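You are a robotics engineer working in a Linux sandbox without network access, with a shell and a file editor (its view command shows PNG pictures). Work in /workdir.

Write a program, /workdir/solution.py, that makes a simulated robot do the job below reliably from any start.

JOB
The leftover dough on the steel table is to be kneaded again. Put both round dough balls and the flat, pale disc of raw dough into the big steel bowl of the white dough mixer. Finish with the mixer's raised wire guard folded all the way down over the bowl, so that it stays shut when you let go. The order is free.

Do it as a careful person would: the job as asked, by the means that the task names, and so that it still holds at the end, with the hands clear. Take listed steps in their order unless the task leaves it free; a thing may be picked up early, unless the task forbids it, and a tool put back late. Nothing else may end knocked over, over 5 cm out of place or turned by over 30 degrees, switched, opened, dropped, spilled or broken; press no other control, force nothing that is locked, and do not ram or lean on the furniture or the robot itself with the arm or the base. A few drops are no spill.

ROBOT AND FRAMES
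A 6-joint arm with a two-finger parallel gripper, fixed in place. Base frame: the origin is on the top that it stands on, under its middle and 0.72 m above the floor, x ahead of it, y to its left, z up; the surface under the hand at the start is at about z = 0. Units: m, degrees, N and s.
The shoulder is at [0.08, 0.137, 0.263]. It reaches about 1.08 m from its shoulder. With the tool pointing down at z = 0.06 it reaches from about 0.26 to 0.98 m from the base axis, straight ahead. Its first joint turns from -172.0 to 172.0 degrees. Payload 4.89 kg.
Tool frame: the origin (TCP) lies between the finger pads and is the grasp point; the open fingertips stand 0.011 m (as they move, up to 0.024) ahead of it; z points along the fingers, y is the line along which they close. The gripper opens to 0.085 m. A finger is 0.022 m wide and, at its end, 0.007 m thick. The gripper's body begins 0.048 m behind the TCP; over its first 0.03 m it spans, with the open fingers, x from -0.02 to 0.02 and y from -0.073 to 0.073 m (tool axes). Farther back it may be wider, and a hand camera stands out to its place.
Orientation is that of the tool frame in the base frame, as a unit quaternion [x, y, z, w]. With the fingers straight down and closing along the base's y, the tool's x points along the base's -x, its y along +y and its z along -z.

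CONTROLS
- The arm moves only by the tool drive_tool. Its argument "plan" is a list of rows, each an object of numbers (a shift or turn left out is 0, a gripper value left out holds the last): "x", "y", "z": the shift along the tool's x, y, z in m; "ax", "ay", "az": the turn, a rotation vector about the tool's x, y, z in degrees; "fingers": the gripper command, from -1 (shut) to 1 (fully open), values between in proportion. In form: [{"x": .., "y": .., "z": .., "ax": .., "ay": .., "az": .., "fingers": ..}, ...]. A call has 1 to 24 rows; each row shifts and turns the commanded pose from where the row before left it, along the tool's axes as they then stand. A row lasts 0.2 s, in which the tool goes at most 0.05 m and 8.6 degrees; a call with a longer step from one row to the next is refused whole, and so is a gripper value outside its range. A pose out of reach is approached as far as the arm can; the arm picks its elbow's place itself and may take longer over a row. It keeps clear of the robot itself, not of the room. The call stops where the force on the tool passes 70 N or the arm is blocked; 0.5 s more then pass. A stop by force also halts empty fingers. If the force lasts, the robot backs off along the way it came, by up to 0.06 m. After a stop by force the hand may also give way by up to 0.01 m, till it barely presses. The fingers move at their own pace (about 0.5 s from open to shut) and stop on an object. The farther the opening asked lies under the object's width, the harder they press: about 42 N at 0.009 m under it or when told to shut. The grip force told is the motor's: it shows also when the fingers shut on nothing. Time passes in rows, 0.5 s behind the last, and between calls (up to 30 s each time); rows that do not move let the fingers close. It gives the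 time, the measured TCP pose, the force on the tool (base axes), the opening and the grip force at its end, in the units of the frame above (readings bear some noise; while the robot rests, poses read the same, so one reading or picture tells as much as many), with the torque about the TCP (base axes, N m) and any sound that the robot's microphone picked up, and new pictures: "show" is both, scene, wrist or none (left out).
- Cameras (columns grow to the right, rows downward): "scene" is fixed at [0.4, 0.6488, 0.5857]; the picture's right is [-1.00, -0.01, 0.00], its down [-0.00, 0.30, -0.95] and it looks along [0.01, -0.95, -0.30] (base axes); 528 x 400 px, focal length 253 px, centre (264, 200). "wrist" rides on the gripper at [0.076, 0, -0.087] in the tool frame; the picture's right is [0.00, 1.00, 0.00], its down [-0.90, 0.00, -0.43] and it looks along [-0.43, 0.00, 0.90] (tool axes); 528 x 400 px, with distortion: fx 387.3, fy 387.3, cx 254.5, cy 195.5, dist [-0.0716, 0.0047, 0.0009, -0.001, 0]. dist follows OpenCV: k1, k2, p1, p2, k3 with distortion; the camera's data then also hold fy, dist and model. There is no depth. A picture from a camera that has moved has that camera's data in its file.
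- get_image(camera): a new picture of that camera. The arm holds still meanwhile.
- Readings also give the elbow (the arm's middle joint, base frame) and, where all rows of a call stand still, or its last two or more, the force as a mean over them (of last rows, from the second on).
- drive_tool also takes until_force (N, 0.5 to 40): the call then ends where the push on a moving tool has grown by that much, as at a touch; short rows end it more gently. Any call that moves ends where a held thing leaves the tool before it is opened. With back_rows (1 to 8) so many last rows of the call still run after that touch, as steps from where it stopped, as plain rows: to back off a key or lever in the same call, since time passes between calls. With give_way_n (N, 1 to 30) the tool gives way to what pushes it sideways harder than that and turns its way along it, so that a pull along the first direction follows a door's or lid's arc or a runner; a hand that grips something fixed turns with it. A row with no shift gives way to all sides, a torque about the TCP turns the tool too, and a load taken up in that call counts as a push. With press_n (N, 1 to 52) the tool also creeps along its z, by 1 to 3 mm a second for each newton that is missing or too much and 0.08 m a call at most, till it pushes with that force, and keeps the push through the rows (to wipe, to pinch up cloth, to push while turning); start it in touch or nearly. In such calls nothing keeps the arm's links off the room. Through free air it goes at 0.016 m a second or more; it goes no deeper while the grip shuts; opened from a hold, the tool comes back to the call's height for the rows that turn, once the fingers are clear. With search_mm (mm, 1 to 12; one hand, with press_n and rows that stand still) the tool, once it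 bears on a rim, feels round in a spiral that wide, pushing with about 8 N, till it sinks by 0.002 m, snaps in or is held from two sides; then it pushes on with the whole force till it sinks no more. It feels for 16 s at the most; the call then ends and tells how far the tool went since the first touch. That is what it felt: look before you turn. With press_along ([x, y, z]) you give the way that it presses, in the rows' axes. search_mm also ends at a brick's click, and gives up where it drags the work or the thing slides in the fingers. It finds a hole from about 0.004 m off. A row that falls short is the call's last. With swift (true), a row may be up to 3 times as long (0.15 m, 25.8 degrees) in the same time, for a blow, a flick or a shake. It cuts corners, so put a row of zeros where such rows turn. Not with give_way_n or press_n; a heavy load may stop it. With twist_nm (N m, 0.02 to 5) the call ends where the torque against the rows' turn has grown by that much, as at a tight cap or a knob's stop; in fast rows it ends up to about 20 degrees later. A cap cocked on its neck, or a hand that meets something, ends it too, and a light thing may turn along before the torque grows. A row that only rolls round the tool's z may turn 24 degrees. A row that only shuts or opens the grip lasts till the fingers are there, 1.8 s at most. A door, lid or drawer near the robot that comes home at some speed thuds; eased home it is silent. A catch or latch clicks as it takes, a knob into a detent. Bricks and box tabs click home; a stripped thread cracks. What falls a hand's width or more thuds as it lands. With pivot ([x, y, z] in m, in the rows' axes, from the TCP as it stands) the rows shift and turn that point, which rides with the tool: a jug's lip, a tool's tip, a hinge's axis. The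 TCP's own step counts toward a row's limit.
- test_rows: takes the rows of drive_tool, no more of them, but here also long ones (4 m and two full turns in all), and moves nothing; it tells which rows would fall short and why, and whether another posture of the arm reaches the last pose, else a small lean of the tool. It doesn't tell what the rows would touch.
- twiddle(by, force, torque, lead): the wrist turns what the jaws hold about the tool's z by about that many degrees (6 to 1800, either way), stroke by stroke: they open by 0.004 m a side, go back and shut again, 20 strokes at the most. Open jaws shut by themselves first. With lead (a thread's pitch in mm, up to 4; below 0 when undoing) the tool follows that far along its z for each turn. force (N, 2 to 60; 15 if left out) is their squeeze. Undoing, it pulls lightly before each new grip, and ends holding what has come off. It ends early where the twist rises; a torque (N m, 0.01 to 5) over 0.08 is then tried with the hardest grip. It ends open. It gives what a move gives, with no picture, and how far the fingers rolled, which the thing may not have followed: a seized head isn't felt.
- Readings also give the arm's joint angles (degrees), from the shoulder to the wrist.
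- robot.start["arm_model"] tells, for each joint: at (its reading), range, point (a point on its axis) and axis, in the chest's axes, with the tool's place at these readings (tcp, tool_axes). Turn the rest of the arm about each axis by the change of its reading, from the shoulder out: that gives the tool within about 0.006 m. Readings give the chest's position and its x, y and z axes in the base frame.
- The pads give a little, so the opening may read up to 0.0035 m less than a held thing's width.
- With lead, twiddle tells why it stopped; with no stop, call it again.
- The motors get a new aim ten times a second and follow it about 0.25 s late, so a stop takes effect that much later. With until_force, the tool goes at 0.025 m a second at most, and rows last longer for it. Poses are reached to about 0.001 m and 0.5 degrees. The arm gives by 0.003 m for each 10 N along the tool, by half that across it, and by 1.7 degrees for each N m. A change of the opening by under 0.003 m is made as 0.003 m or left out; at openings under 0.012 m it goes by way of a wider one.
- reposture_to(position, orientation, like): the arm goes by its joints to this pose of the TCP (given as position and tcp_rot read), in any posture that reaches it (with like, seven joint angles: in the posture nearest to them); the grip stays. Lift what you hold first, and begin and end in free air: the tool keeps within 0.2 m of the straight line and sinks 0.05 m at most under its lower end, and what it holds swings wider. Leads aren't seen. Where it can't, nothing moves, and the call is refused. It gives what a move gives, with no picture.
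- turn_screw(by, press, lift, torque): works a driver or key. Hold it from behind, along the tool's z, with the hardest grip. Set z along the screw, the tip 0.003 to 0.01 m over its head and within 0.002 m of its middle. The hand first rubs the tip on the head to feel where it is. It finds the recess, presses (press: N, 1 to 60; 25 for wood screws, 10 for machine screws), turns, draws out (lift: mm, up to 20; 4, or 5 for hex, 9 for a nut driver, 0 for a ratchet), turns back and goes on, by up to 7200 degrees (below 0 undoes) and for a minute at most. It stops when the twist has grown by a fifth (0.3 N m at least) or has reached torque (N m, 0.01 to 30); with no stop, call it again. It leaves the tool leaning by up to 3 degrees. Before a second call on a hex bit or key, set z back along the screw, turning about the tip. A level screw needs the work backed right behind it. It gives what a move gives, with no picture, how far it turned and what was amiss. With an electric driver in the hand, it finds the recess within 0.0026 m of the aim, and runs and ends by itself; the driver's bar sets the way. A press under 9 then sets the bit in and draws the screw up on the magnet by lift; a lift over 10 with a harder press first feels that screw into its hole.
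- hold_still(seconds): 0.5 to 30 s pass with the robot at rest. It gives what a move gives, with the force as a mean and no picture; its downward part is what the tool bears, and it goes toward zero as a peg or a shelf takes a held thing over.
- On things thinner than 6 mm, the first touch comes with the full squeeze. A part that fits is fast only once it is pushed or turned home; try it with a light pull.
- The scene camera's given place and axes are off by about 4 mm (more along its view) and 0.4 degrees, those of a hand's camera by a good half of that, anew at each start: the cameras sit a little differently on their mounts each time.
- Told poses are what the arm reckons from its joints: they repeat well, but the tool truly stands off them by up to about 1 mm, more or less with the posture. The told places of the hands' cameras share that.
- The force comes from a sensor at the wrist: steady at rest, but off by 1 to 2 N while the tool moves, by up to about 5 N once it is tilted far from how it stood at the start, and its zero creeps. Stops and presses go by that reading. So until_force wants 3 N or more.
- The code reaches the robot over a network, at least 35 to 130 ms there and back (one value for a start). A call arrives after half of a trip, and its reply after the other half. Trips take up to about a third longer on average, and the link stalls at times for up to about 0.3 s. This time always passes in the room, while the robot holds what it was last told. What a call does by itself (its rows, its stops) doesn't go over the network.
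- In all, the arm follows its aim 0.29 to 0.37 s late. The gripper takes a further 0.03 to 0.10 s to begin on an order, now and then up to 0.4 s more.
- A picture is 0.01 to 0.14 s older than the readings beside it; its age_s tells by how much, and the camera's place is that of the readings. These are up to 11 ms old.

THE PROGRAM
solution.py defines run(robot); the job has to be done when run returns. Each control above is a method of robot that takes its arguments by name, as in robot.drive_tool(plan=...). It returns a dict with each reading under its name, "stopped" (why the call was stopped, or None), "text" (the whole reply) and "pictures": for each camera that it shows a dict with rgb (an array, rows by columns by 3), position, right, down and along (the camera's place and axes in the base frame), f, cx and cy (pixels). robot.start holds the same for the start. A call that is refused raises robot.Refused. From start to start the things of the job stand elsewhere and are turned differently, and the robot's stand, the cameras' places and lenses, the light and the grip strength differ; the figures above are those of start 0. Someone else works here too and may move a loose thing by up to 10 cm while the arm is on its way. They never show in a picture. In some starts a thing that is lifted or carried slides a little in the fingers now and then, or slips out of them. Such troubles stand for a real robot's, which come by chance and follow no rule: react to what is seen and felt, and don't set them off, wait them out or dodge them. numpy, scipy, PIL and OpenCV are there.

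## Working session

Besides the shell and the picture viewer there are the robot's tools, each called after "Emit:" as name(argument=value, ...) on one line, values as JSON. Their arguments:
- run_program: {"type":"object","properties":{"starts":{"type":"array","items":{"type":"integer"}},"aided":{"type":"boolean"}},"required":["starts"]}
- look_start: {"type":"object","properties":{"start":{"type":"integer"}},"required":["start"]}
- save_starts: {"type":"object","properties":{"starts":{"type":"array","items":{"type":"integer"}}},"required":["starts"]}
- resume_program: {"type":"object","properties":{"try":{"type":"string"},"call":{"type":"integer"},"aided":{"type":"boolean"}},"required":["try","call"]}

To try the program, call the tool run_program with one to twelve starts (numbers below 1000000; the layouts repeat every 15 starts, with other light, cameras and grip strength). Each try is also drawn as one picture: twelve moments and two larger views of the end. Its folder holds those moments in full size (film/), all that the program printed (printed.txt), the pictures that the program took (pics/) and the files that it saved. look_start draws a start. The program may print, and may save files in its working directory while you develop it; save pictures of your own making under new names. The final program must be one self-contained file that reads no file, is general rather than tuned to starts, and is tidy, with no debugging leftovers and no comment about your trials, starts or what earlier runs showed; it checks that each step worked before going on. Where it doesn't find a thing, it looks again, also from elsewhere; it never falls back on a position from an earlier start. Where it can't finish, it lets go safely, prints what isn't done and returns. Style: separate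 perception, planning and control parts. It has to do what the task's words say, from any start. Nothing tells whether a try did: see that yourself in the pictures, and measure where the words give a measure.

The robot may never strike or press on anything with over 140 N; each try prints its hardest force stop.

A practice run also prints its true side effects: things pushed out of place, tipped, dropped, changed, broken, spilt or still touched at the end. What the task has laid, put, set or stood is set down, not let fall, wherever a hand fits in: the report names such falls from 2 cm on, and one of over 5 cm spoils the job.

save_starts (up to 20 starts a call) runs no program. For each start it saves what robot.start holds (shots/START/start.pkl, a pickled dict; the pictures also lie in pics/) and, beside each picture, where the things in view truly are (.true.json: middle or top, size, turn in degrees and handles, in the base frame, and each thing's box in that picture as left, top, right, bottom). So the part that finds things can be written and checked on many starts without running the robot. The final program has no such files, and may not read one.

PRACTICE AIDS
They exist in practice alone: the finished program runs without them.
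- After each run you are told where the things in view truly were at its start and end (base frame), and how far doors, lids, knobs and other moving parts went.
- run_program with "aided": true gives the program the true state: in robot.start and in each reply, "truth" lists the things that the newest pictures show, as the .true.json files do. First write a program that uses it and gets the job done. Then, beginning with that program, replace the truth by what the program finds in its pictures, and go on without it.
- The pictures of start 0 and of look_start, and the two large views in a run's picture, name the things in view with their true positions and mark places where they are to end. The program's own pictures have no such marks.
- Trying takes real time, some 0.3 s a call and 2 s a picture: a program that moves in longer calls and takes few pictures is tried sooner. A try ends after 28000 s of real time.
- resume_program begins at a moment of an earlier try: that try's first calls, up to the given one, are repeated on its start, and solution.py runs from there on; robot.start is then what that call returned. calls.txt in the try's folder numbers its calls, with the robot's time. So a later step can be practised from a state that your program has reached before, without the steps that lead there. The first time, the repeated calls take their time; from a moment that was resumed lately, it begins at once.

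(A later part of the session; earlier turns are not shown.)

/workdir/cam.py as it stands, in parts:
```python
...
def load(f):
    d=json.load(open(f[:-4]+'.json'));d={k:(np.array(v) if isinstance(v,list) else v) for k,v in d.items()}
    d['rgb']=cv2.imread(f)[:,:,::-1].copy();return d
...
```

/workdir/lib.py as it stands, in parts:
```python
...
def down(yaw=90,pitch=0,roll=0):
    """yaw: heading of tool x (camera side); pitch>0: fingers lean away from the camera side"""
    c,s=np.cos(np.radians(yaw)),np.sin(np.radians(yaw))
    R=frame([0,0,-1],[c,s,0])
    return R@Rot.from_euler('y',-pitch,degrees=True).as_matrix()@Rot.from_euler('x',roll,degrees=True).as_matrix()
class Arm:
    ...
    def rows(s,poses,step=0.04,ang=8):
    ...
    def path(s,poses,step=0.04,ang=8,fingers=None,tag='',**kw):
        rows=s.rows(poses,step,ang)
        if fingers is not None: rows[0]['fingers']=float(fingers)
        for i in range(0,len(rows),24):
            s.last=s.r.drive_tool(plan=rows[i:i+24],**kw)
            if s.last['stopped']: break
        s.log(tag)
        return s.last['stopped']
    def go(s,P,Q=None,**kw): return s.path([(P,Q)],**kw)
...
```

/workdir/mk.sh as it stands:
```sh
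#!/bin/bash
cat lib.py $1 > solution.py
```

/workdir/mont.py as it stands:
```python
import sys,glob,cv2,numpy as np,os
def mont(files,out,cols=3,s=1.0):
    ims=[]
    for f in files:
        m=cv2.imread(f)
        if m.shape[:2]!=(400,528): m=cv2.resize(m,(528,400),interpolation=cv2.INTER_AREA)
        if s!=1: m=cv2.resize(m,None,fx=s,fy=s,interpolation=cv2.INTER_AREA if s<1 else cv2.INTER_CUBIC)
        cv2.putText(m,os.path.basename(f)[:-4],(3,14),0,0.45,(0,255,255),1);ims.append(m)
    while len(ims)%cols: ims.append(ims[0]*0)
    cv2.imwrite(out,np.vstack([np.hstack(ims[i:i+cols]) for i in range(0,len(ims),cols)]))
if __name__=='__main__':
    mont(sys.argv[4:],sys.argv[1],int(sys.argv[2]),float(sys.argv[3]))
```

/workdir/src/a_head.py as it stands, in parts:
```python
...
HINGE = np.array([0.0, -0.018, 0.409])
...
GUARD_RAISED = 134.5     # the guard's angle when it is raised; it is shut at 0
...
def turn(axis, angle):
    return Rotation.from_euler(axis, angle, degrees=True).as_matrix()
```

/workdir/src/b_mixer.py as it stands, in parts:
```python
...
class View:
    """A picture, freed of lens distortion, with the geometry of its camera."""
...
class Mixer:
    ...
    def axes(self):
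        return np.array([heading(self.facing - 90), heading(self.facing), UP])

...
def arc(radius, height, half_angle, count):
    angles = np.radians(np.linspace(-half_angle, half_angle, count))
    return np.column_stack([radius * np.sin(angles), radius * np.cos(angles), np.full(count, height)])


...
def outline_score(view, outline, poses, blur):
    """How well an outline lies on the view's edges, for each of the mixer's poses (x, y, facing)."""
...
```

Emit:
run_program(starts=[1,4,5,7,9,12,14,17], aided=true)

```text
start 1: the program ran to its end; ended at 21 s after 16 calls; force stops 0; side effects: none; picture: runs/012_start1/film.png
truly, at the start (base frame, m): masa ball middle [0.326, -0.402, 0.022]; mixer bowl top [0.24, -0.759, 0.036], turned -90.0 degrees; masa ball middle [0.359, -0.242, 0.02]; raw arepa middle [0.17, -0.369, 0.007]; mixer guard middle [0.237, -0.752, 0.518], turned to 134.5 degrees (shut 0.0, open 134.0)
truly, at the end (base frame, m): masa ball middle [0.326, -0.402, 0.022]; masa ball middle [0.359, -0.242, 0.02]; raw arepa middle [0.17, -0.369, 0.007]; mixer guard middle [0.237, -0.752, 0.518], turned to 134.5 degrees (shut 0.0, open 134.0); head lock lever middle [0.496, -0.526, 0.227], turned to 0.0 degrees (shut 0.0, open 90.0); mixer bowl middle [0.24, -0.759, 0.083], turned to 0.0 degrees (shut 0.0, open 360.0)
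truly, parts that move: mixer guard turns from 0 (shut) to 134 (open) degrees: 134.5 at the start, 134.5 to 134.5 on the way, 134.5 at the end; grinder stop button slides from 0 (shut) to 4 (open) mm: -0 at the start, -0 to -0 on the way, -0 at the end; grinder start button slides from 0 (shut) to 4 (open) mm: -0 at the start, -0 to -0 on the way, -0 at the end; head lock lever turns from 0 (shut) to 90 (open) degrees: 0 at the start, 0 to 0 on the way, 0 at the end; dough spiral turns from 0 (shut) to 360 (open) degrees: 0 at the start, 0 to 0 on the way, 0 at the end; mixer bowl turns from 0 (shut) to 360 (open) degrees: 0 at the start, 0 to 0 on the way, 0 at the end; mixer bowl turns from 0 (shut) to 360 (open) degrees: 0 at the start, 0 to 0 on the way, 0 at the end
dy 0.0
21.2

start 4: the program ran to its end; ended at 21 s after 16 calls; force stops 0; side effects: none; picture: runs/012_start4/film.png
truly, at the start (base frame, m): masa ball middle [0.326, -0.352, 0.022]; masa ball middle [0.359, -0.192, 0.02]; raw arepa middle [0.17, -0.319, 0.007]; mixer guard middle [0.237, -0.702, 0.518], turned to 134.5 degrees (shut 0.0, open 134.0)
truly, at the end (base frame, m): masa ball middle [0.326, -0.352, 0.022]; masa ball middle [0.359, -0.192, 0.02]; raw arepa middle [0.17, -0.319, 0.007]; mixer guard middle [0.237, -0.702, 0.518], turned to 134.5 degrees (shut 0.0, open 134.0); head lock lever middle [0.496, -0.476, 0.227], turned to 0.0 degrees (shut 0.0, open 90.0); mixer bowl middle [0.24, -0.709, 0.083], turned to 0.0 degrees (shut 0.0, open 360.0); flour scoop middle [0.36, 0.018, 0.021], turned 7.0 degrees
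truly, parts that move: mixer guard turns from 0 (shut) to 134 (open) degrees: 134.5 at the start, 134.5 to 134.5 on the way, 134.5 at the end; head lock lever turns from 0 (shut) to 90 (open) degrees: 0 at the start, 0 to 0 on the way, 0 at the end; grinder stop button slides from 0 (shut) to 4 (open) mm: -0 at the start, -0 to -0 on the way, -0 at the end; grinder start button slides from 0 (shut) to 4 (open) mm: -0 at the start, -0 to -0 on the way, -0 at the end; dough spiral turns from 0 (shut) to 360 (open) degrees: 0 at the start, 0 to 0 on the way, 0 at the end; mixer bowl turns from 0 (shut) to 360 (open) degrees: 0 at the start, 0 to 0 on the way, 0 at the end; mixer bowl turns from 0 (shut) to 360 (open) degrees: 0 at the start, 0 to 0 on the way, 0 at the end
dy 0.050000000000000044
21.1

start 5: the program ran to its end; ended at 21 s after 16 calls; force stops 0; side effects: none; picture: runs/012_start5/film.png
truly, at the start (base frame, m): masa ball middle [0.326, -0.402, 0.022]; masa ball middle [0.359, -0.242, 0.02]; raw arepa middle [0.17, -0.37, 0.007]; mixer guard middle [0.236, -0.752, 0.518], turned to 134.5 degrees (shut 0.0, open 134.0)
truly, at the end (base frame, m): masa ball middle [0.326, -0.402, 0.022]; masa ball middle [0.359, -0.242, 0.02]; raw arepa middle [0.17, -0.37, 0.007]; mixer guard middle [0.236, -0.752, 0.518], turned to 134.5 degrees (shut 0.0, open 134.0); head lock lever middle [0.496, -0.526, 0.227], turned to 0.0 degrees (shut 0.0, open 90.0); mixer bowl middle [0.24, -0.759, 0.083], turned to 0.0 degrees (shut 0.0, open 360.0); flour scoop middle [0.419, -0.065, 0.021], turned 7.0 degrees
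truly, parts that move: mixer guard turns from 0 (shut) to 134 (open) degrees: 134.5 at the start, 134.5 to 134.5 on the way, 134.5 at the end; grinder stop button slides from 0 (shut) to 4 (open) mm: -0 at the start, -0 to -0 on the way, -0 at the end; grinder start button slides from 0 (shut) to 4 (open) mm: -0 at the start, -0 to -0 on the way, -0 at the end; head lock lever turns from 0 (shut) to 90 (open) degrees: 0 at the start, 0 to 0 on the way, 0 at the end; dough spiral turns from 0 (shut) to 360 (open) degrees: 0 at the start, 0 to 0 on the way, 0 at the end; mixer bowl turns from 0 (shut) to 360 (open) degrees: 0 at the start, 0 to 0 on the way, 0 at the end; mixer bowl turns from 0 (shut) to 360 (open) degrees: 0 at the start, 0 to 0 on the way, 0 at the end
dy 0.0
21.3

start 7: the program ran to its end; ended at 18 s after 16 calls; force stops 0; side effects: none; picture: runs/012_start7/film.png
truly, at the start (base frame, m): masa ball middle [0.326, -0.402, 0.022]; mixer bowl top [0.24, -0.759, 0.036], turned -90.0 degrees; masa ball middle [0.359, -0.242, 0.02]; raw arepa middle [0.17, -0.369, 0.007]; mixer guard middle [0.237, -0.752, 0.518], turned to 134.5 degrees (shut 0.0, open 134.0)
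truly, at the end (base frame, m): masa ball middle [0.326, -0.402, 0.022]; masa ball middle [0.359, -0.242, 0.02]; raw arepa middle [0.17, -0.369, 0.007]; mixer guard middle [0.237, -0.752, 0.518], turned to 134.5 degrees (shut 0.0, open 134.0); flour scoop middle [0.36, -0.095, 0.021], turned 7.0 degrees; head lock lever middle [0.496, -0.526, 0.227], turned to 0.0 degrees (shut 0.0, open 90.0); mixer bowl middle [0.24, -0.759, 0.083], turned to 0.0 degrees (shut 0.0, open 360.0); silicone spatula middle [0.5, -0.11, 0.007], turned -90.0 degrees
truly, parts that move: mixer guard turns from 0 (shut) to 134 (open) degrees: 134.5 at the start, 134.5 to 134.5 on the way, 134.5 at the end; head lock lever turns from 0 (shut) to 90 (open) degrees: 0 at the start, 0 to 0 on the way, 0 at the end; dough spiral turns from 0 (shut) to 360 (open) degrees: 0 at the start, 0 to 0 on the way, 0 at the end; mixer bowl turns from 0 (shut) to 360 (open) degrees: 0 at the start, 0 to 0 on the way, 0 at the end; mixer bowl turns from 0 (shut) to 360 (open) degrees: 0 at the start, 0 to 0 on the way, 0 at the end
dy 0.0
18.1

start 9: the program ran to its end; ended at 22 s after 16 calls; force stops 0; side effects: none; picture: runs/012_start9/film.png
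truly, at the start (base frame, m): masa ball middle [0.326, -0.352, 0.022]; mixer bowl top [0.24, -0.709, 0.036], turned -90.0 degrees; masa ball middle [0.359, -0.192, 0.02]; raw arepa middle [0.17, -0.32, 0.007]; mixer guard middle [0.236, -0.702, 0.518], turned to 134.5 degrees (shut 0.0, open 134.0)
truly, at the end (base frame, m): masa ball middle [0.326, -0.352, 0.022]; masa ball middle [0.359, -0.192, 0.02]; raw arepa middle [0.17, -0.32, 0.007]; mixer guard middle [0.236, -0.702, 0.518], turned to 134.5 degrees (shut 0.0, open 134.0); head lock lever middle [0.496, -0.476, 0.227], turned to 0.0 degrees (shut 0.0, open 90.0); mixer bowl middle [0.24, -0.709, 0.083], turned to 0.0 degrees (shut 0.0, open 360.0); flour scoop middle [0.36, 0.035, 0.021], turned 7.0 degrees
truly, parts that move: mixer guard turns from 0 (shut) to 134 (open) degrees: 134.5 at the start, 134.5 to 134.5 on the way, 134.5 at the end; grinder stop button slides from 0 (shut) to 4 (open) mm: -0 at the start, -0 to -0 on the way, -0 at the end; grinder start button slides from 0 (shut) to 4 (open) mm: -0 at the start, -0 to -0 on the way, -0 at the end; head lock lever turns from 0 (shut) to 90 (open) degrees: 0 at the start, 0 to 0 on the way, 0 at the end; dough spiral turns from 0 (shut) to 360 (open) degrees: 0 at the start, 0 to 0 on the way, 0 at the end; mixer bowl turns from 0 (shut) to 360 (open) degrees: 0 at the start, 0 to 0 on the way, 0 at the end; mixer bowl turns from 0 (shut) to 360 (open) degrees: 0 at the start, 0 to 0 on the way, 0 at the end
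dy 0.050000000000000044
22.0

start 12: the program ran to its end; ended at 9 s after 16 calls; force stops 0; side effects: none; picture: runs/012_start12/film.png
truly, at the start (base frame, m): masa ball middle [0.326, -0.402, 0.022]; mixer bowl top [0.24, -0.759, 0.036], turned -90.0 degrees; masa ball middle [0.359, -0.242, 0.02]; raw arepa middle [0.17, -0.37, 0.007]; mixer guard middle [0.236, -0.752, 0.518], turned to 134.5 degrees (shut 0.0, open 134.0)
truly, at the end (base frame, m): masa ball middle [0.326, -0.402, 0.022]; mixer bowl top [0.24, -0.759, 0.036], turned -90.0 degrees; masa ball middle [0.359, -0.242, 0.02]; raw arepa middle [0.17, -0.37, 0.007]; mixer guard middle [0.236, -0.752, 0.518], turned to 134.5 degrees (shut 0.0, open 134.0)
truly, parts that move: mixer guard turns from 0 (shut) to 134 (open) degrees: 134.5 at the start, 134.5 to 134.5 on the way, 134.5 at the end
dy 0.0
8.4

start 14: the program ran to its end; ended at 22 s after 16 calls; force stops 0; side effects: none; picture: runs/012_start14/film.png
truly, at the start (base frame, m): masa ball middle [0.326, -0.352, 0.022]; masa ball middle [0.359, -0.192, 0.02]; raw arepa middle [0.17, -0.319, 0.007]; mixer guard middle [0.237, -0.702, 0.518], turned to 134.5 degrees (shut 0.0, open 134.0)
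truly, at the end (base frame, m): masa ball middle [0.326, -0.352, 0.022]; masa ball middle [0.359, -0.192, 0.02]; raw arepa middle [0.17, -0.319, 0.007]; mixer guard middle [0.237, -0.702, 0.518], turned to 134.5 degrees (shut 0.0, open 134.0); flour scoop middle [0.36, -0.047, 0.021], turned 7.0 degrees; head lock lever middle [0.496, -0.476, 0.227], turned to 0.0 degrees (shut 0.0, open 90.0); mixer bowl middle [0.24, -0.709, 0.083], turned to 0.0 degrees (shut 0.0, open 360.0); kitchen scale tare button middle [0.214, 0.063, 0.019], slid to -0.0 (shut 0.0, open 0.002); silicone spatula middle [0.5, -0.062, 0.007], turned -90.0 degrees
truly, parts that move: mixer guard turns from 0 (shut) to 134 (open) degrees: 134.5 at the start, 134.5 to 134.5 on the way, 134.5 at the end; head lock lever turns from 0 (shut) to 90 (open) degrees: 0 at the start, 0 to 0 on the way, 0 at the end; grinder stop button slides from 0 (shut) to 4 (open) mm: -0 at the start, -0 to -0 on the way, -0 at the end; grinder start button slides from 0 (shut) to 4 (open) mm: -0 at the start, -0 to -0 on the way, -0 at the end; dough spiral turns from 0 (shut) to 360 (open) degrees: 0 at the start, 0 to 0 on the way, 0 at the end; mixer bowl turns from 0 (shut) to 360 (open) degrees: 0 at the start, 0 to 0 on the way, 0 at the end; mixer bowl turns from 0 (shut) to 360 (open) degrees: 0 at the start, 0 to 0 on the way, 0 at the end; kitchen scale tare button slides from 0 (shut) to 2 (open) mm: -0 at the start, -0 to -0 on the way, -0 at the end
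dy 0.050000000000000044
22.3

start 17: the program ran to its end; ended at 22 s after 16 calls; force stops 0; side effects: none; picture: runs/012_start17/film.png
truly, at the start (base frame, m): masa ball middle [0.326, -0.402, 0.022]; masa ball middle [0.359, -0.242, 0.02]; raw arepa middle [0.17, -0.369, 0.007]; mixer guard middle [0.237, -0.752, 0.518], turned to 134.5 degrees (shut 0.0, open 134.0)
truly, at the end (base frame, m): masa ball middle [0.326, -0.402, 0.022]; masa ball middle [0.359, -0.242, 0.02]; raw arepa middle [0.17, -0.369, 0.007]; mixer guard middle [0.237, -0.752, 0.518], turned to 134.5 degrees (shut 0.0, open 134.0); flour scoop middle [0.36, -0.111, 0.021], turned 7.0 degrees; head lock lever middle [0.496, -0.526, 0.227], turned to 0.0 degrees (shut 0.0, open 90.0); mixer bowl middle [0.24, -0.759, 0.083], turned to 0.0 degrees (shut 0.0, open 360.0); silicone spatula middle [0.5, -0.126, 0.007], turned -90.0 degrees
truly, parts that move: mixer guard turns from 0 (shut) to 134 (open) degrees: 134.5 at the start, 134.5 to 134.5 on the way, 134.5 at the end; head lock lever turns from 0 (shut) to 90 (open) degrees: 0 at the start, 0 to 0 on the way, 0 at the end; grinder stop button slides from 0 (shut) to 4 (open) mm: -0 at the start, -0 to -0 on the way, -0 at the end; grinder start button slides from 0 (shut) to 4 (open) mm: -0 at the start, -0 to -0 on the way, -0 at the end; dough spiral turns from 0 (shut) to 360 (open) degrees: 0 at the start, 0 to 0 on the way, 0 at the end; mixer bowl turns from 0 (shut) to 360 (open) degrees: 0 at the start, 0 to 0 on the way, 0 at the end; mixer bowl turns from 0 (shut) to 360 (open) degrees: 0 at the start, 0 to 0 on the way, 0 at the end
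dy 0.0
22.3
```

```bash
cd /workdir; cat runs/012_start12/calls.txt | cut -c1-400; cat runs/012_start12/printed.txt; cat runs/012_start7/calls.txt | cut -c1-300
```

```text
1 1.3 s drive_tool
2 1.3 s get_image
3 2.3 s drive_tool
4 2.4 s get_image
5 3.3 s drive_tool
6 3.4 s get_image
7 4.4 s drive_tool
8 4.4 s get_image
9 5.4 s drive_tool
10 5.4 s get_image
11 6.4 s drive_tool
12 6.5 s get_image
13 7.4 s drive_tool
14 7.5 s get_image
15 8.4 s drive_tool
16 8.5 s get_image
dy 0.0
8.4
1 1.3 s drive_tool
2 1.4 s get_image
3 2.4 s drive_tool
4 2.5 s get_image
5 3.5 s drive_tool
6 3.7 s get_image
7 6.2 s drive_tool
8 6.3 s get_image
9 10.7 s drive_tool
10 10.9 s get_image
11 12.9 s drive_tool
12 13.0 s get_image
13 15.6 s drive_tool
14 15.7 s get_image
15 18.1 s drive_tool
16 18.2 s get_image
```

View /workdir/runs/012_start12/film.png

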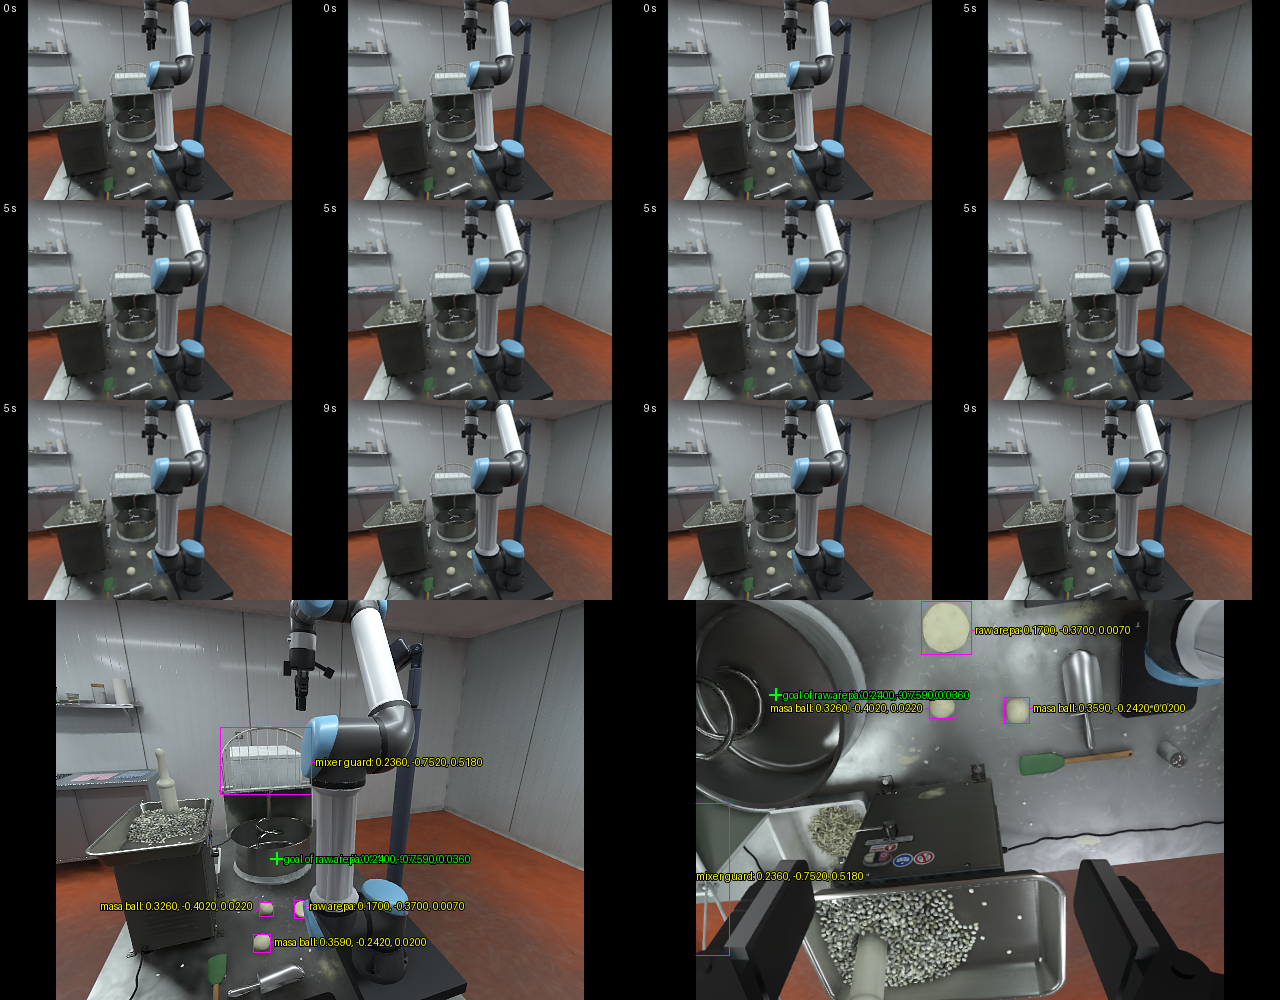

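```bash
cd /workdir; python3 - <<'E'
import pickle,numpy as np
d=pickle.load(open('shots/12/start.pkl','rb'));print(d['text']);print(d['arm_model'])
E
cat > e12.py <<'E'
def run(robot):
    a=Arm(robot);p=a.p
    for name,poses in (('direct',[([0.24,-0.30,0.50],down(90,30))]),('down',[(p-[0,0,0.2],None)]),('down2',[(p-[0,0,0.2],None),([0.24,-0.30,0.50],down(90,30))]),('turn',[(p,down(90,0))]),('move',[([0.24,-0.30,0.50],None)]),('move2',[([0.3,-0.30,0.60],None),([0.24,-0.30,0.50],down(90,30))])):
        print(name,robot.test_rows(plan=a.rows(poses,step=0.05))['text'][:400])
    a.go([0.24,-0.30,0.50],down(90,30),step=0.05);print(a.last['text'])
E
./mk.sh e12.py
```

```text
t: 0.0
position: [0.1843, -0.3406, 0.8026]
tcp_rot: [0.001, 1.0, 0.0, -0.001]
contact_force: [0.0, 0.0, 0.0]
ft_torque: [0.0, 0.0, 0.0]
width: 0.0853
grip_force: 0.0
joint angles: [-91.6, 15.2, 0.0, 3.4, 18.7, 90.1, -91.5]
elbow: [0.0639, -0.1119, 0.6729]
chest position: [0.0, -0.0002, 0.263]
chest axes: [[1.0, -0.0002, 0.0], [0.0002, 1.0, 0.0], [0.0, 0.0, 1.0]]
{'at': [-91.57, 15.22, 0.0, 3.42, 18.66, 90.07, -91.53], 'range': [[-170.0, 170.0], [-95.0, 112.0], [0.0, 0.0], [2.0, 164.0], [-66.0, 273.0], [-170.0, 170.0], [-175.0, 175.0]], 'point': [[0.06, 0.0, 0.0], [0.1979, -0.0038, 0.0], [0.1979, -0.0038, 0.0], [0.0639, -0.1117, 0.4101], [0.0605, -0.237, 0.7815], [0.1874, -0.2405, 0.7815], [0.1846, -0.3405, 0.6816]], 'axis': [[0.0, 0.0, 1.0], [0.9996, -0.0274, 0.0], [0.0, 0.0, 0.0], [0.9996, -0.0274, 0.0], [-0.9996, 0.0274, 0.0], [0.0274, 0.9996, -0.0002], [-0.0012, -0.0002, -1.0]], 'slides': [False, False, False, False, False, False, False], 'tcp': [0.1844, -0.3405, 0.5395], 'tool_axes': [[-1.0, 0.0007, 0.0012], [0.0007, 1.0, -0.0002], [-0.0012, -0.0002, -1.0]]}
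```

Emit:
run_program(starts=[12,27])

```text
start 12: the program ran to its end; ended at 2 s after 7 calls; force stops 0; side effects: none; picture: runs/013_start12/film.png
truly, at the start (base frame, m): masa ball middle [0.326, -0.402, 0.022]; mixer bowl top [0.24, -0.759, 0.036], turned -90.0 degrees; masa ball middle [0.359, -0.242, 0.02]; raw arepa middle [0.17, -0.37, 0.007]; mixer guard middle [0.236, -0.752, 0.518], turned to 134.5 degrees (shut 0.0, open 134.0)
truly, at the end (base frame, m): masa ball middle [0.326, -0.402, 0.022]; mixer bowl top [0.24, -0.759, 0.036], turned -90.0 degrees; masa ball middle [0.359, -0.242, 0.02]; raw arepa middle [0.17, -0.37, 0.007]; mixer guard middle [0.236, -0.752, 0.518], turned to 134.5 degrees (shut 0.0, open 134.0)
truly, parts that move: mixer guard turns from 0 (shut) to 134 (open) degrees: 134.5 at the start, 134.5 to 134.5 on the way, 134.5 at the end
direct would fall short: row 2, 3, 4, 5, 6, 7, 8, 9, 10, 11, 12 (row 2: the arm would meet the robot's body; short by 0.021 m and 7.0 degrees; another posture of the arm reaches the last pose)
down would fall short: row 1, 2, 3, 4 (row 1: the arm would meet the robot's body; short by 0.013 m and 0.0 degrees; another posture of the arm reaches the last pose)
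down2 would fall short: row 1, 2, 3, 4, 5, 6, 7, 8, 9, 10, 11, 12, 13, 14, 15, 16 (row 1: the arm would meet the robot's body; short by 0.013 m and 0.0 degrees; another posture of the arm reaches the last pose)
turn every row is in reach
move would fall short: row 2, 3, 4, 5, 6, 7 (row 2: the arm would meet the robot's body; short by 0.044 m and 0.0 degrees; another posture of the arm reaches the last pose)
move2 every row is in reach
 t 1.6 p [0.19, -0.3367, 0.7728] F [0.1, 0.3, 0.1] w 0.0853 g 0.0  
t: 1.6
position: [0.19, -0.3367, 0.7728]
tcp_rot: [0.073, 0.997, -0.02, 0.019]
contact_force: [0.1, 0.3, 0.1]
ft_torque: [-0.04, 0.03, 0.01]
width: 0.0853
grip_force: 0.0
joint angles: [-92.2, -0.2, 0.0, 34.8, 37.0, 87.9, -83.7]
elbow: [0.0672, 0.0008, 0.6881]
out of reach, approached as far as the arm can: row 2 (row 2: the arm would meet the robot's body; short by 0.021 m and 7.0 degrees)
joints allow a turn about the tool's z of: [250.0, -90.0]
chest position: [0.0, -0.0002, 0.263]
chest axes: [[1.0, 0.0, 0.0], [0.0, 1.0, 0.0], [0.0, 0.0, 1.0]]

start 27: the program ran to its end; ended at 1 s after 7 calls; force stops 0; side effects: none; picture: runs/013_start27/film.png
truly, at the start (base frame, m): masa ball middle [0.326, -0.402, 0.022]; mixer bowl top [0.24, -0.759, 0.036], turned -90.0 degrees; masa ball middle [0.359, -0.242, 0.02]; raw arepa middle [0.17, -0.369, 0.007]; mixer guard middle [0.237, -0.752, 0.518], turned to 134.5 degrees (shut 0.0, open 134.0)
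truly, at the end (base frame, m): masa ball middle [0.326, -0.402, 0.022]; mixer bowl top [0.24, -0.759, 0.036], turned -90.0 degrees; masa ball middle [0.359, -0.242, 0.02]; raw arepa middle [0.17, -0.369, 0.007]; mixer guard middle [0.237, -0.752, 0.518], turned to 134.5 degrees (shut 0.0, open 134.0)
truly, parts that move: mixer guard turns from 0 (shut) to 134 (open) degrees: 134.5 at the start, 134.5 to 134.5 on the way, 134.5 at the end
direct would fall short: row 1, 2, 3, 4, 5, 6, 7, 8, 9, 10, 11, 12 (row 1: the arm would meet the robot's body; short by 0.026 m and 8.0 degrees; another posture of the arm reaches the last pose)
down would fall short: row 1, 2, 3, 4, 5 (row 1: the arm would meet the robot's body; short by 0.039 m and 0.0 degrees; another posture of the arm reaches the last pose)
down2 would fall short: row 1, 2, 3, 4, 5, 6, 7, 8, 9, 10, 11, 12, 13, 14, 15, 16, 17 (row 1: the arm would meet the robot's body; short by 0.039 m and 0.0 degrees; another posture of the arm reaches the last pose)
turn every row is in reach
move would fall short: row 1, 2, 3, 4, 5, 6, 7 (row 1: the arm would meet the robot's body; short by 0.043 m and 0.0 degrees; another posture of the arm reaches the last pose)
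move2 would fall short: row 1, 2, 3, 4, 5, 6, 7, 8, 9, 10, 11, 12, 13, 14, 15, 16, 17 (row 1: the arm would meet the robot's body; short by 0.047 m and 0.0 degrees; another posture of the arm reaches the last pose)
 t 1.3 p [0.1746, -0.3468, 0.8018] F [-0.2, 0.0, 0.1] w 0.0851 g 0.0  
t: 1.3
position: [0.1746, -0.3468, 0.8018]
tcp_rot: [-0.004, 1.0, 0.0, -0.001]
contact_force: [-0.2, 0.0, 0.1]
ft_torque: [0.0, -0.02, -0.01]
width: 0.0851
grip_force: 0.0
joint angles: [-93.2, 16.1, 0.0, 2.1, 18.2, 90.1, -93.6]
elbow: [0.06, -0.118, 0.6709]
out of reach, approached as far as the arm can: row 1 (row 1: the arm would meet the robot's body; short by 0.026 m and 8.0 degrees)
joints allow a turn about the tool's z of: [260.0, -80.0]
chest position: [-0.0, -0.0002, 0.263]
chest axes: [[1.0, 0.0, 0.0], [0.0, 1.0, 0.0], [0.0, 0.0, 1.0]]
```

```bash
cd /workdir; cat > e12.py <<'E'
def run(robot):
    a=Arm(robot);p=a.p;R=a.R
    def swing(d):
        out=[]
        for t in np.linspace(0,d,5)[1:]:
            Z=Rot.from_euler('z',t,degrees=True).as_matrix();out.append((Z@(p-[0.06,0,0])+[0.06,0,0],Z@R))
        return out
    def swing0(d):
        Z=Rot.from_euler('z',d,degrees=True).as_matrix();return [(Z@p,Z@R)]
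    for d in (10,20,30,45):
        print(d,robot.test_rows(plan=a.rows(swing(d)+[([0.24,-0.30,0.50],down(90,30))],step=0.05,ang=8.5)[:24])['text'][:150])
        print(d,robot.test_rows(plan=a.rows(swing0(d)+[([0.24,-0.30,0.50],down(90,30))],step=1,ang=200))['text'][:150])
    a.path(swing(30)+[([0.24,-0.30,0.50],down(90,30)),([0.24,-0.36,0.30],down(90,0))],step=0.05)
    yaws=(-45,0,45,90,135,180,225)
    for y in (-0.52,-0.44,-0.36,-0.28,-0.2,-0.12):
        line=''
        for x in (0.04,0.10,0.16,0.22,0.3,0.38,0.46):
            s=''
            for yaw in yaws:
                t=robot.test_rows(plan=a.rows([([x,y,0.14],down(yaw)),([x,y,0.013],down(yaw))],step=1,ang=200))['text']
                s+='o' if 'every' in t else ('B' if 'body' in t else 'x')
            line+=' '+s
        print(y,line)
E
./mk.sh e12.py
```

```text
(no output)
```

Emit:
run_program(starts=[27], aided=true)

```text
start 27: the program ran to its end; ended at 28 s after 304 calls; force stops 0; side effects: none; picture: runs/014_start27/film.png
truly, at the start (base frame, m): masa ball middle [0.326, -0.402, 0.022]; mixer bowl top [0.24, -0.759, 0.036], turned -90.0 degrees; masa ball middle [0.359, -0.242, 0.02]; raw arepa middle [0.17, -0.369, 0.007]; mixer guard middle [0.237, -0.752, 0.518], turned to 134.5 degrees (shut 0.0, open 134.0)
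truly, at the end (base frame, m): masa ball middle [0.326, -0.402, 0.022]; masa ball middle [0.359, -0.242, 0.02]; raw arepa middle [0.17, -0.369, 0.007]; mixer guard middle [0.237, -0.752, 0.518], turned to 134.5 degrees (shut 0.0, open 134.0); head lock lever middle [0.496, -0.526, 0.227], turned to 0.0 degrees (shut 0.0, open 90.0); flour scoop middle [0.36, -0.096, 0.021], turned 7.0 degrees; feed tray middle [0.631, -0.447, 0.383], turned -90.0 degrees; silicone spatula middle [0.5, -0.111, 0.007], turned -90.0 degrees
truly, parts that move: mixer guard turns from 0 (shut) to 134 (open) degrees: 134.5 at the start, 134.5 to 134.5 on the way, 134.5 at the end; grinder stop button slides from 0 (shut) to 4 (open) mm: -0 at the start, -0 to -0 on the way, -0 at the end; grinder start button slides from 0 (shut) to 4 (open) mm: -0 at the start, -0 to -0 on the way, -0 at the end; head lock lever turns from 0 (shut) to 90 (open) degrees: 0 at the start, 0 to 0 on the way, 0 at the end
10 would fall short: row 6, 7, 8, 9, 10, 11, 12, 13, 14, 15, 16, 17 (row 6: the arm would meet the robot's body; short by 0.015 m and 5.0 degrees; anothe
10 would fall short: row 2 (row 2: the arm would meet the robot's body; short by 0.273 m and 94.0 degrees; another posture of the arm reaches the last po
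20 every row is in reach
20 every row is in reach
30 every row is in reach
30 every row is in reach
45 every row is in reach
45 every row is in reach
 t 6.9 p [0.2399, -0.3601, 0.3004] F [0.3, 0.1, 0.2] w 0.0851 g 0.0  
-0.52  ooooooo ooooooo ooooooo ooooooo ooooooo ooooooo ooooooo
-0.44  BBBBBBB ooooooo ooooooo ooooooo ooooooo ooooooo ooooooo
-0.36  BBBBBBB ooooooo ooooooo ooooooo ooooooo ooooooo ooooooo
-0.28  BBBBBBB BBBBBBB oBoBBBo ooooooo ooooooo ooooooo ooooooo
-0.2  BBBBBBB BBBBBBB BBBBBBB BBBBBBB ooooooo ooooooo xoooooo
-0.12  BBBBBBB BBBBBBB BBBBBBB BBBBBBB BBBBBBB xoooooo xoooooo
```

```bash
cd /workdir; python3 mont.py v/a.png 4 0.85 $(for s in 4 7 17; do ls runs/012_start$s/pics/*_wrist.png | tail -n 8; done)
```

```text
(no output)
```

View /workdir/v/a.png

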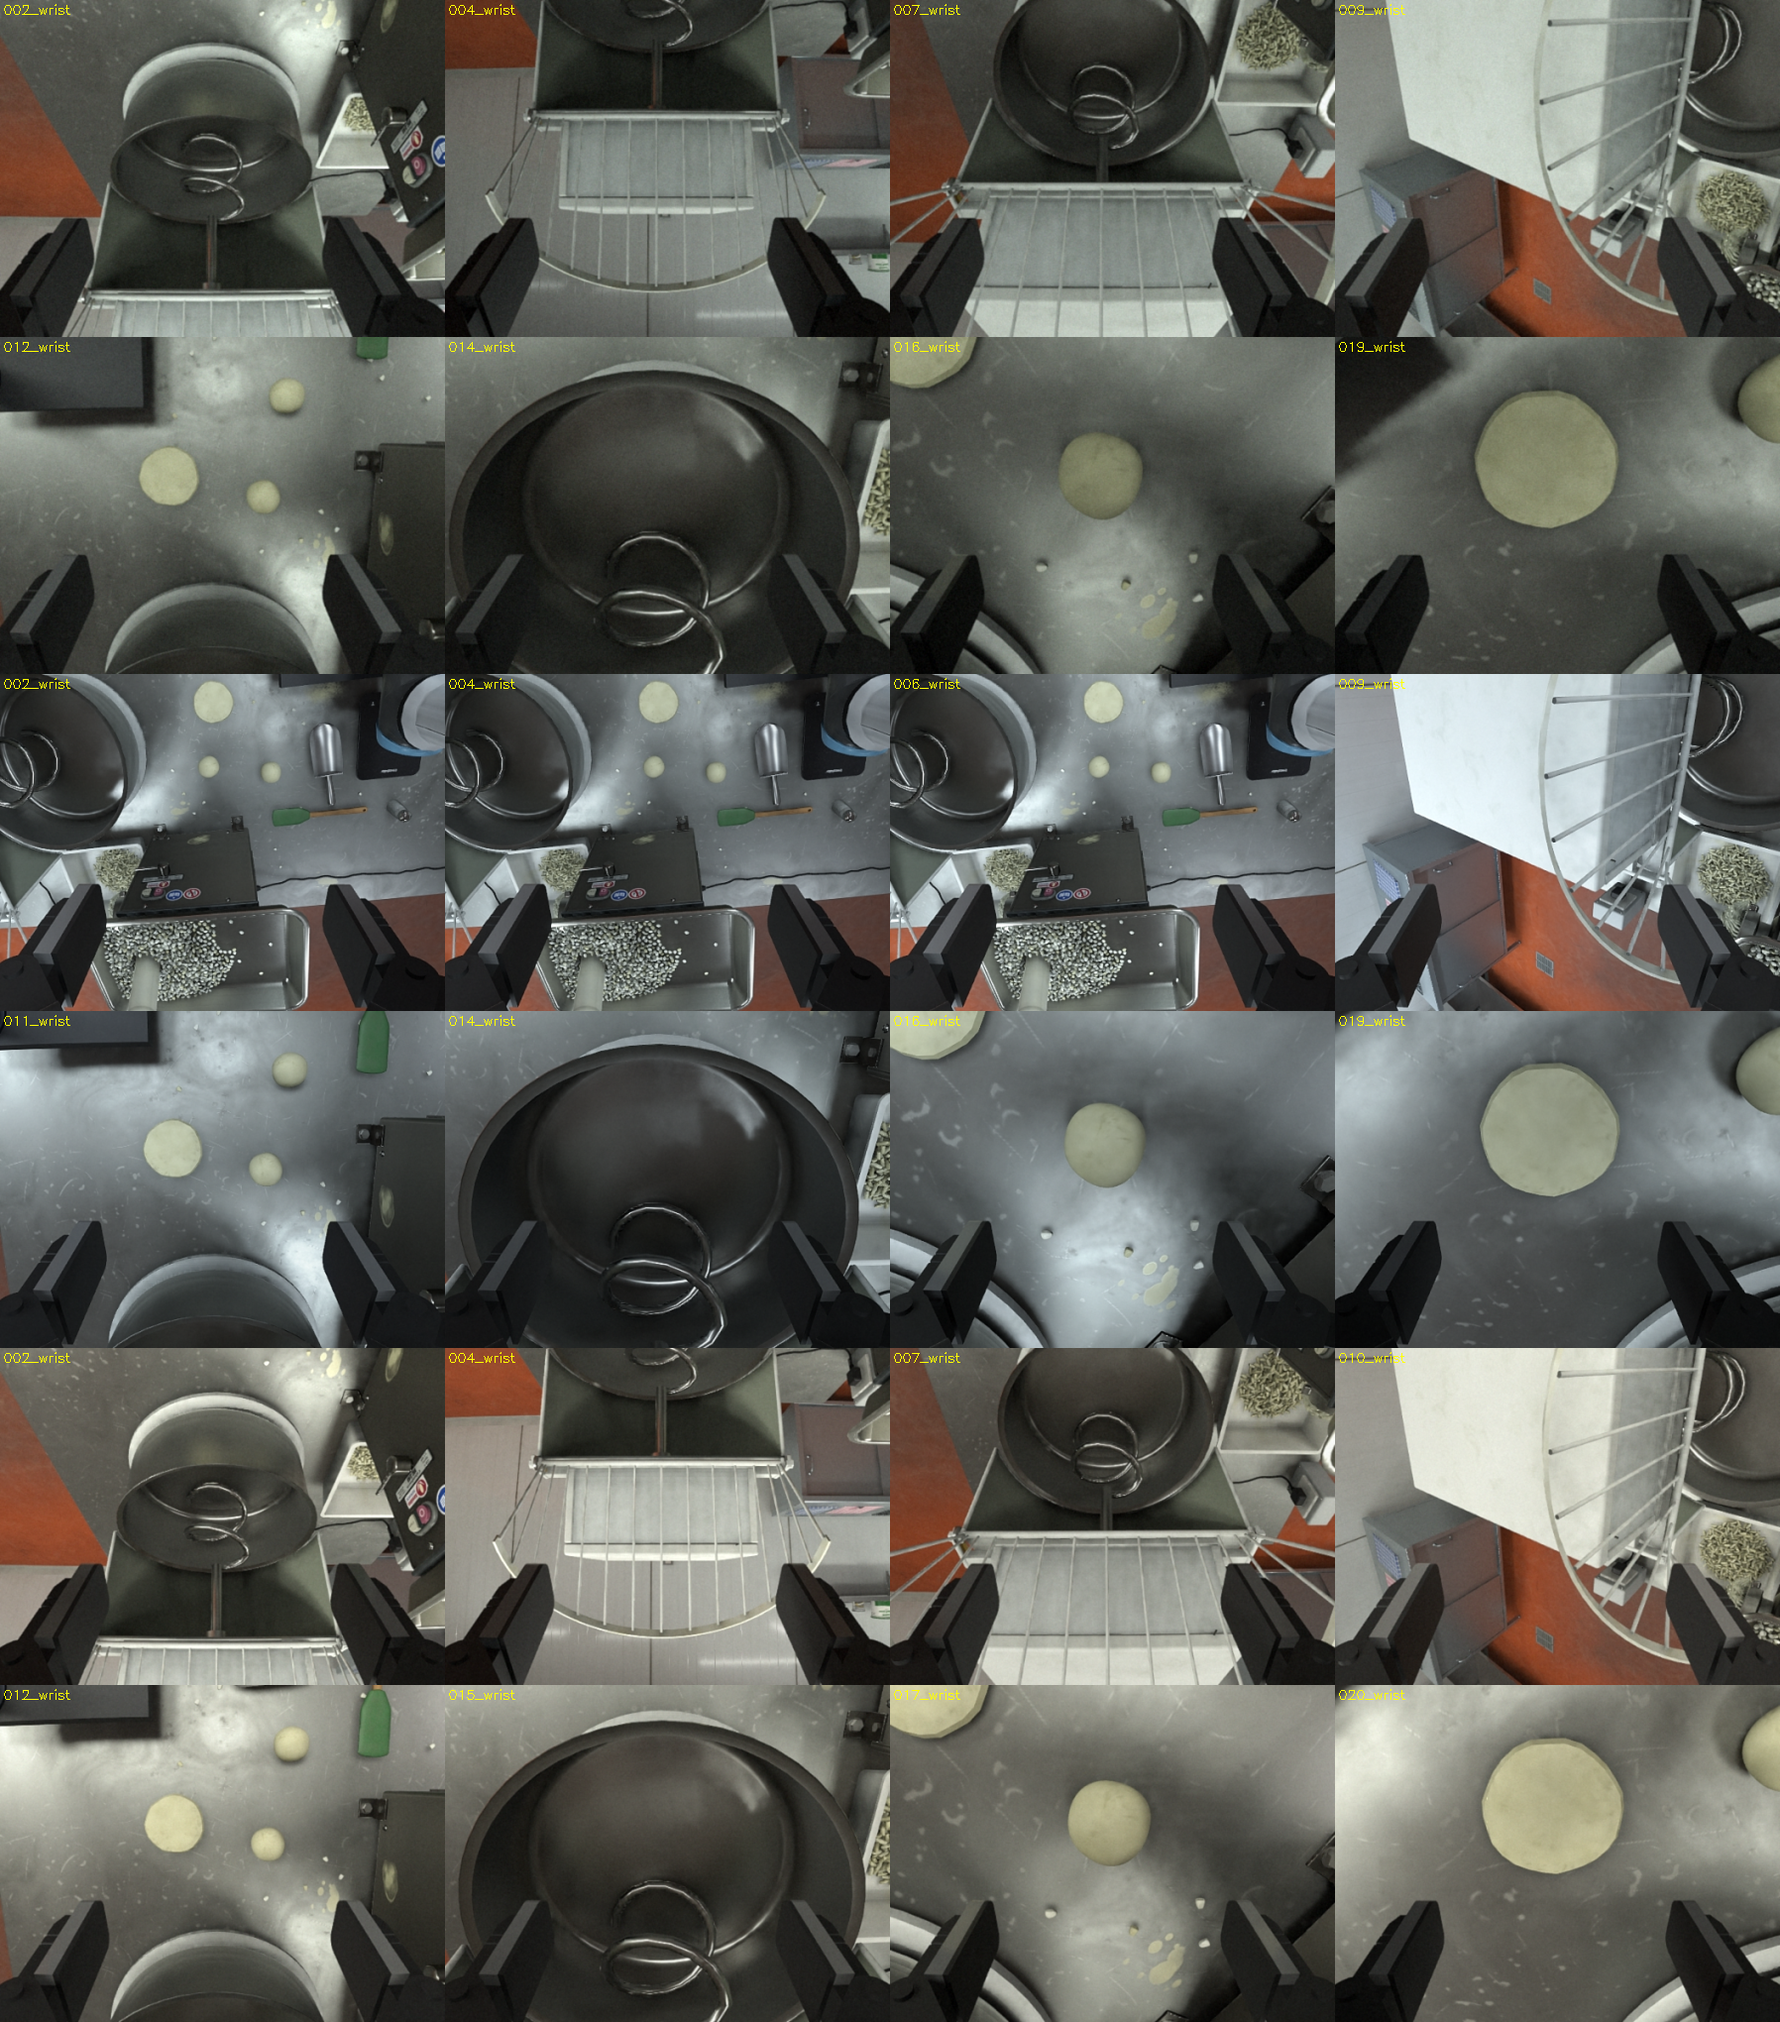

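```bash
cd /workdir; cat > calib2.py <<'E'
exec(open('src/a_head.py').read()+open('src/b_mixer.py').read())
import glob,cam,time,pickle
S={}
for s in (1,4,5,9,14,17): S[s]=([View(cam.load(f)) for f in [sorted(glob.glob(f'runs/012_start{s}/pics/*_wrist.png'))[i] for i in (1,2,3,4,5,6)]],[0.24,-0.759+(0.05 if s in (4,9,14) else 0),90])
for s in (0,2,3,6): S[s]=([View(cam.load(f)) for f in sorted(glob.glob(f'runs/010_start{s}/pics/*_wrist.png'))[1:4]],[0.24,-0.759,90])
for V,_ in S.values():
    for v in V: v.a0=v.axes.copy();v.e0=v.eye.copy()
G=lambda c:c@turn('x',GUARD_RAISED).T+HINGE
def wires(x,k):
    out=[]
    for sd in ((-1,1) if k else (1,)):
        a=np.radians(sd*k*180/14)
        out.append((G(np.linspace([x[0]*np.sin(a),x[4],x[5]],[x[1]*np.sin(a),x[1]*np.cos(a),x[2]],12)[1:-1]),x[3]))
    return out
M={'rim':(lambda x:[(arc(x[0],x[1],110,40),0)],[0.1964,0.195]),
'ring':(lambda x:[(arc(x[0],x[1],65,20),0)],[0.2,0.0186]),
'junction':(lambda x:[(arc(x[0],x[1],55,20),0)],[0.18,0.028]),
'hinge':(lambda x:[(np.linspace([-.19,x[0],x[1]],[.19,x[0],x[1]],20),0)],[-0.0197,0.4088]),
'wall':(lambda x:[(np.linspace([s*x[0],x[1],.22],[s*x[0],x[1],.38],10),0) for s in (-1,1)],[0.2127,-0.0186]),
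'bandlow':(lambda x:[(G(arc(x[0],x[1],85,30)+[0,x[2],0]),0)],[0.208,-0.205,0]),
'bandtop':(lambda x:[(G(arc(x[0],x[1],85,30)+[0,x[2],0]),0)],[0.204,-0.191,0]),
'wires':(lambda x:sum([wires(x,k) for k in range(7)],[]),[0.2,0.202,-0.197,0.002,0,0])}
X={k:np.array(v[1],float) for k,v in M.items()}
E={s:np.zeros(6) for s in S};sig=np.r_[0.25,0.25,0.25,0.002,0.002,0.002]
def setE(s,e):
    for v in S[s][0]: v.axes=Rotation.from_rotvec(np.radians(e[:3])).as_matrix()@v.a0;v.eye=v.e0+e[3:]@v.a0
def nm(f,x,st,n=200): 
    r=optimize.minimize(f,x,method='Nelder-Mead',options=dict(initial_simplex=x+np.vstack([0*x,np.diag(st)]),maxfev=n));return r.x,-r.fun
for it,b in enumerate((1.5,1.0,0.6,0.6)):
    out=sum([M[k][0](X[k]) for k in M],[])
    for s in S:
        def f(e): setE(s,e);return -np.mean([outline_score(v,out,S[s][1],b)[0] for v in S[s][0]])+0.001*np.sum((e/sig)**2)
        E[s],sc=nm(f,E[s],sig,150);setE(s,E[s])
        if it==3: print(s,E[s],round(sc,3))
    for k in M:
        X[k],sc=nm(lambda x:-np.mean([outline_score(v,M[k][0](x),p,b)[0] for V,p in S.values() for v in V]),X[k],np.full(len(X[k]),0.0015),40*len(X[k]))
        print(it,k,X[k],round(sc,3))
print(np.mean(list(E.values()),0))
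E
time python3 calib2.py | tail -n 28
```

```text
1 wires [ 0.2048  0.2005 -0.1999  0.      0.0018 -0.0005] 0.188
2 rim [0.1982 0.1941] 0.39
2 ring [0.2005 0.0146] 0.425
2 junction [0.1792 0.0262] 0.372
2 hinge [-0.0134  0.4105] 0.575
2 wall [ 0.2138 -0.0295] 0.489
2 bandlow [ 0.21   -0.2055 -0.0057] 0.16
2 bandtop [ 0.2076 -0.1936 -0.0037] 0.091
2 wires [ 0.205   0.2005 -0.2    -0.      0.0018 -0.0004] 0.202
1 [ 0.0911 -0.0654 -0.0491 -0.0012  0.0009  0.002 ] 0.272
4 [ 0.1824 -0.2885 -0.0473  0.0014 -0.0009  0.0036] 0.255
5 [ 0.1457  0.2189 -0.0138 -0.0006  0.0033 -0.0005] 0.271
9 [-0.0051 -0.0291 -0.3993  0.0004  0.0014  0.002 ] 0.281
14 [ 0.2112  0.0032  0.0065  0.      0.0007 -0.003 ] 0.28
17 [ 0.0404  0.1631 -0.0723 -0.0015  0.0006  0.0005] 0.282
0 [ 0.0662 -0.0605  0.0531  0.002  -0.0004 -0.0021] 0.259
2 [ 0.0395 -0.081   0.1028  0.     -0.0011  0.    ] 0.296
3 [ 0.0987 -0.0068 -0.0534 -0.0008  0.0006 -0.0014] 0.301
6 [ 0.0012 -0.2387 -0.3703 -0.0002 -0.0012  0.0007] 0.286
3 rim [0.1983 0.1941] 0.39
3 ring [0.2006 0.0147] 0.426
3 junction [0.1793 0.0265] 0.372
3 hinge [-0.0133  0.4105] 0.575
3 wall [ 0.2138 -0.0295] 0.488
3 bandlow [ 0.21   -0.2056 -0.0056] 0.16
3 bandtop [ 0.2077 -0.1936 -0.0039] 0.091
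3 wires [ 0.205   0.2006 -0.2001 -0.      0.0019 -0.0002] 0.202
[ 0.0871 -0.0385 -0.0843 -0.      0.0004  0.0002]
real	0m30.923s
user	0m30.786s
sys	0m0.320s
```

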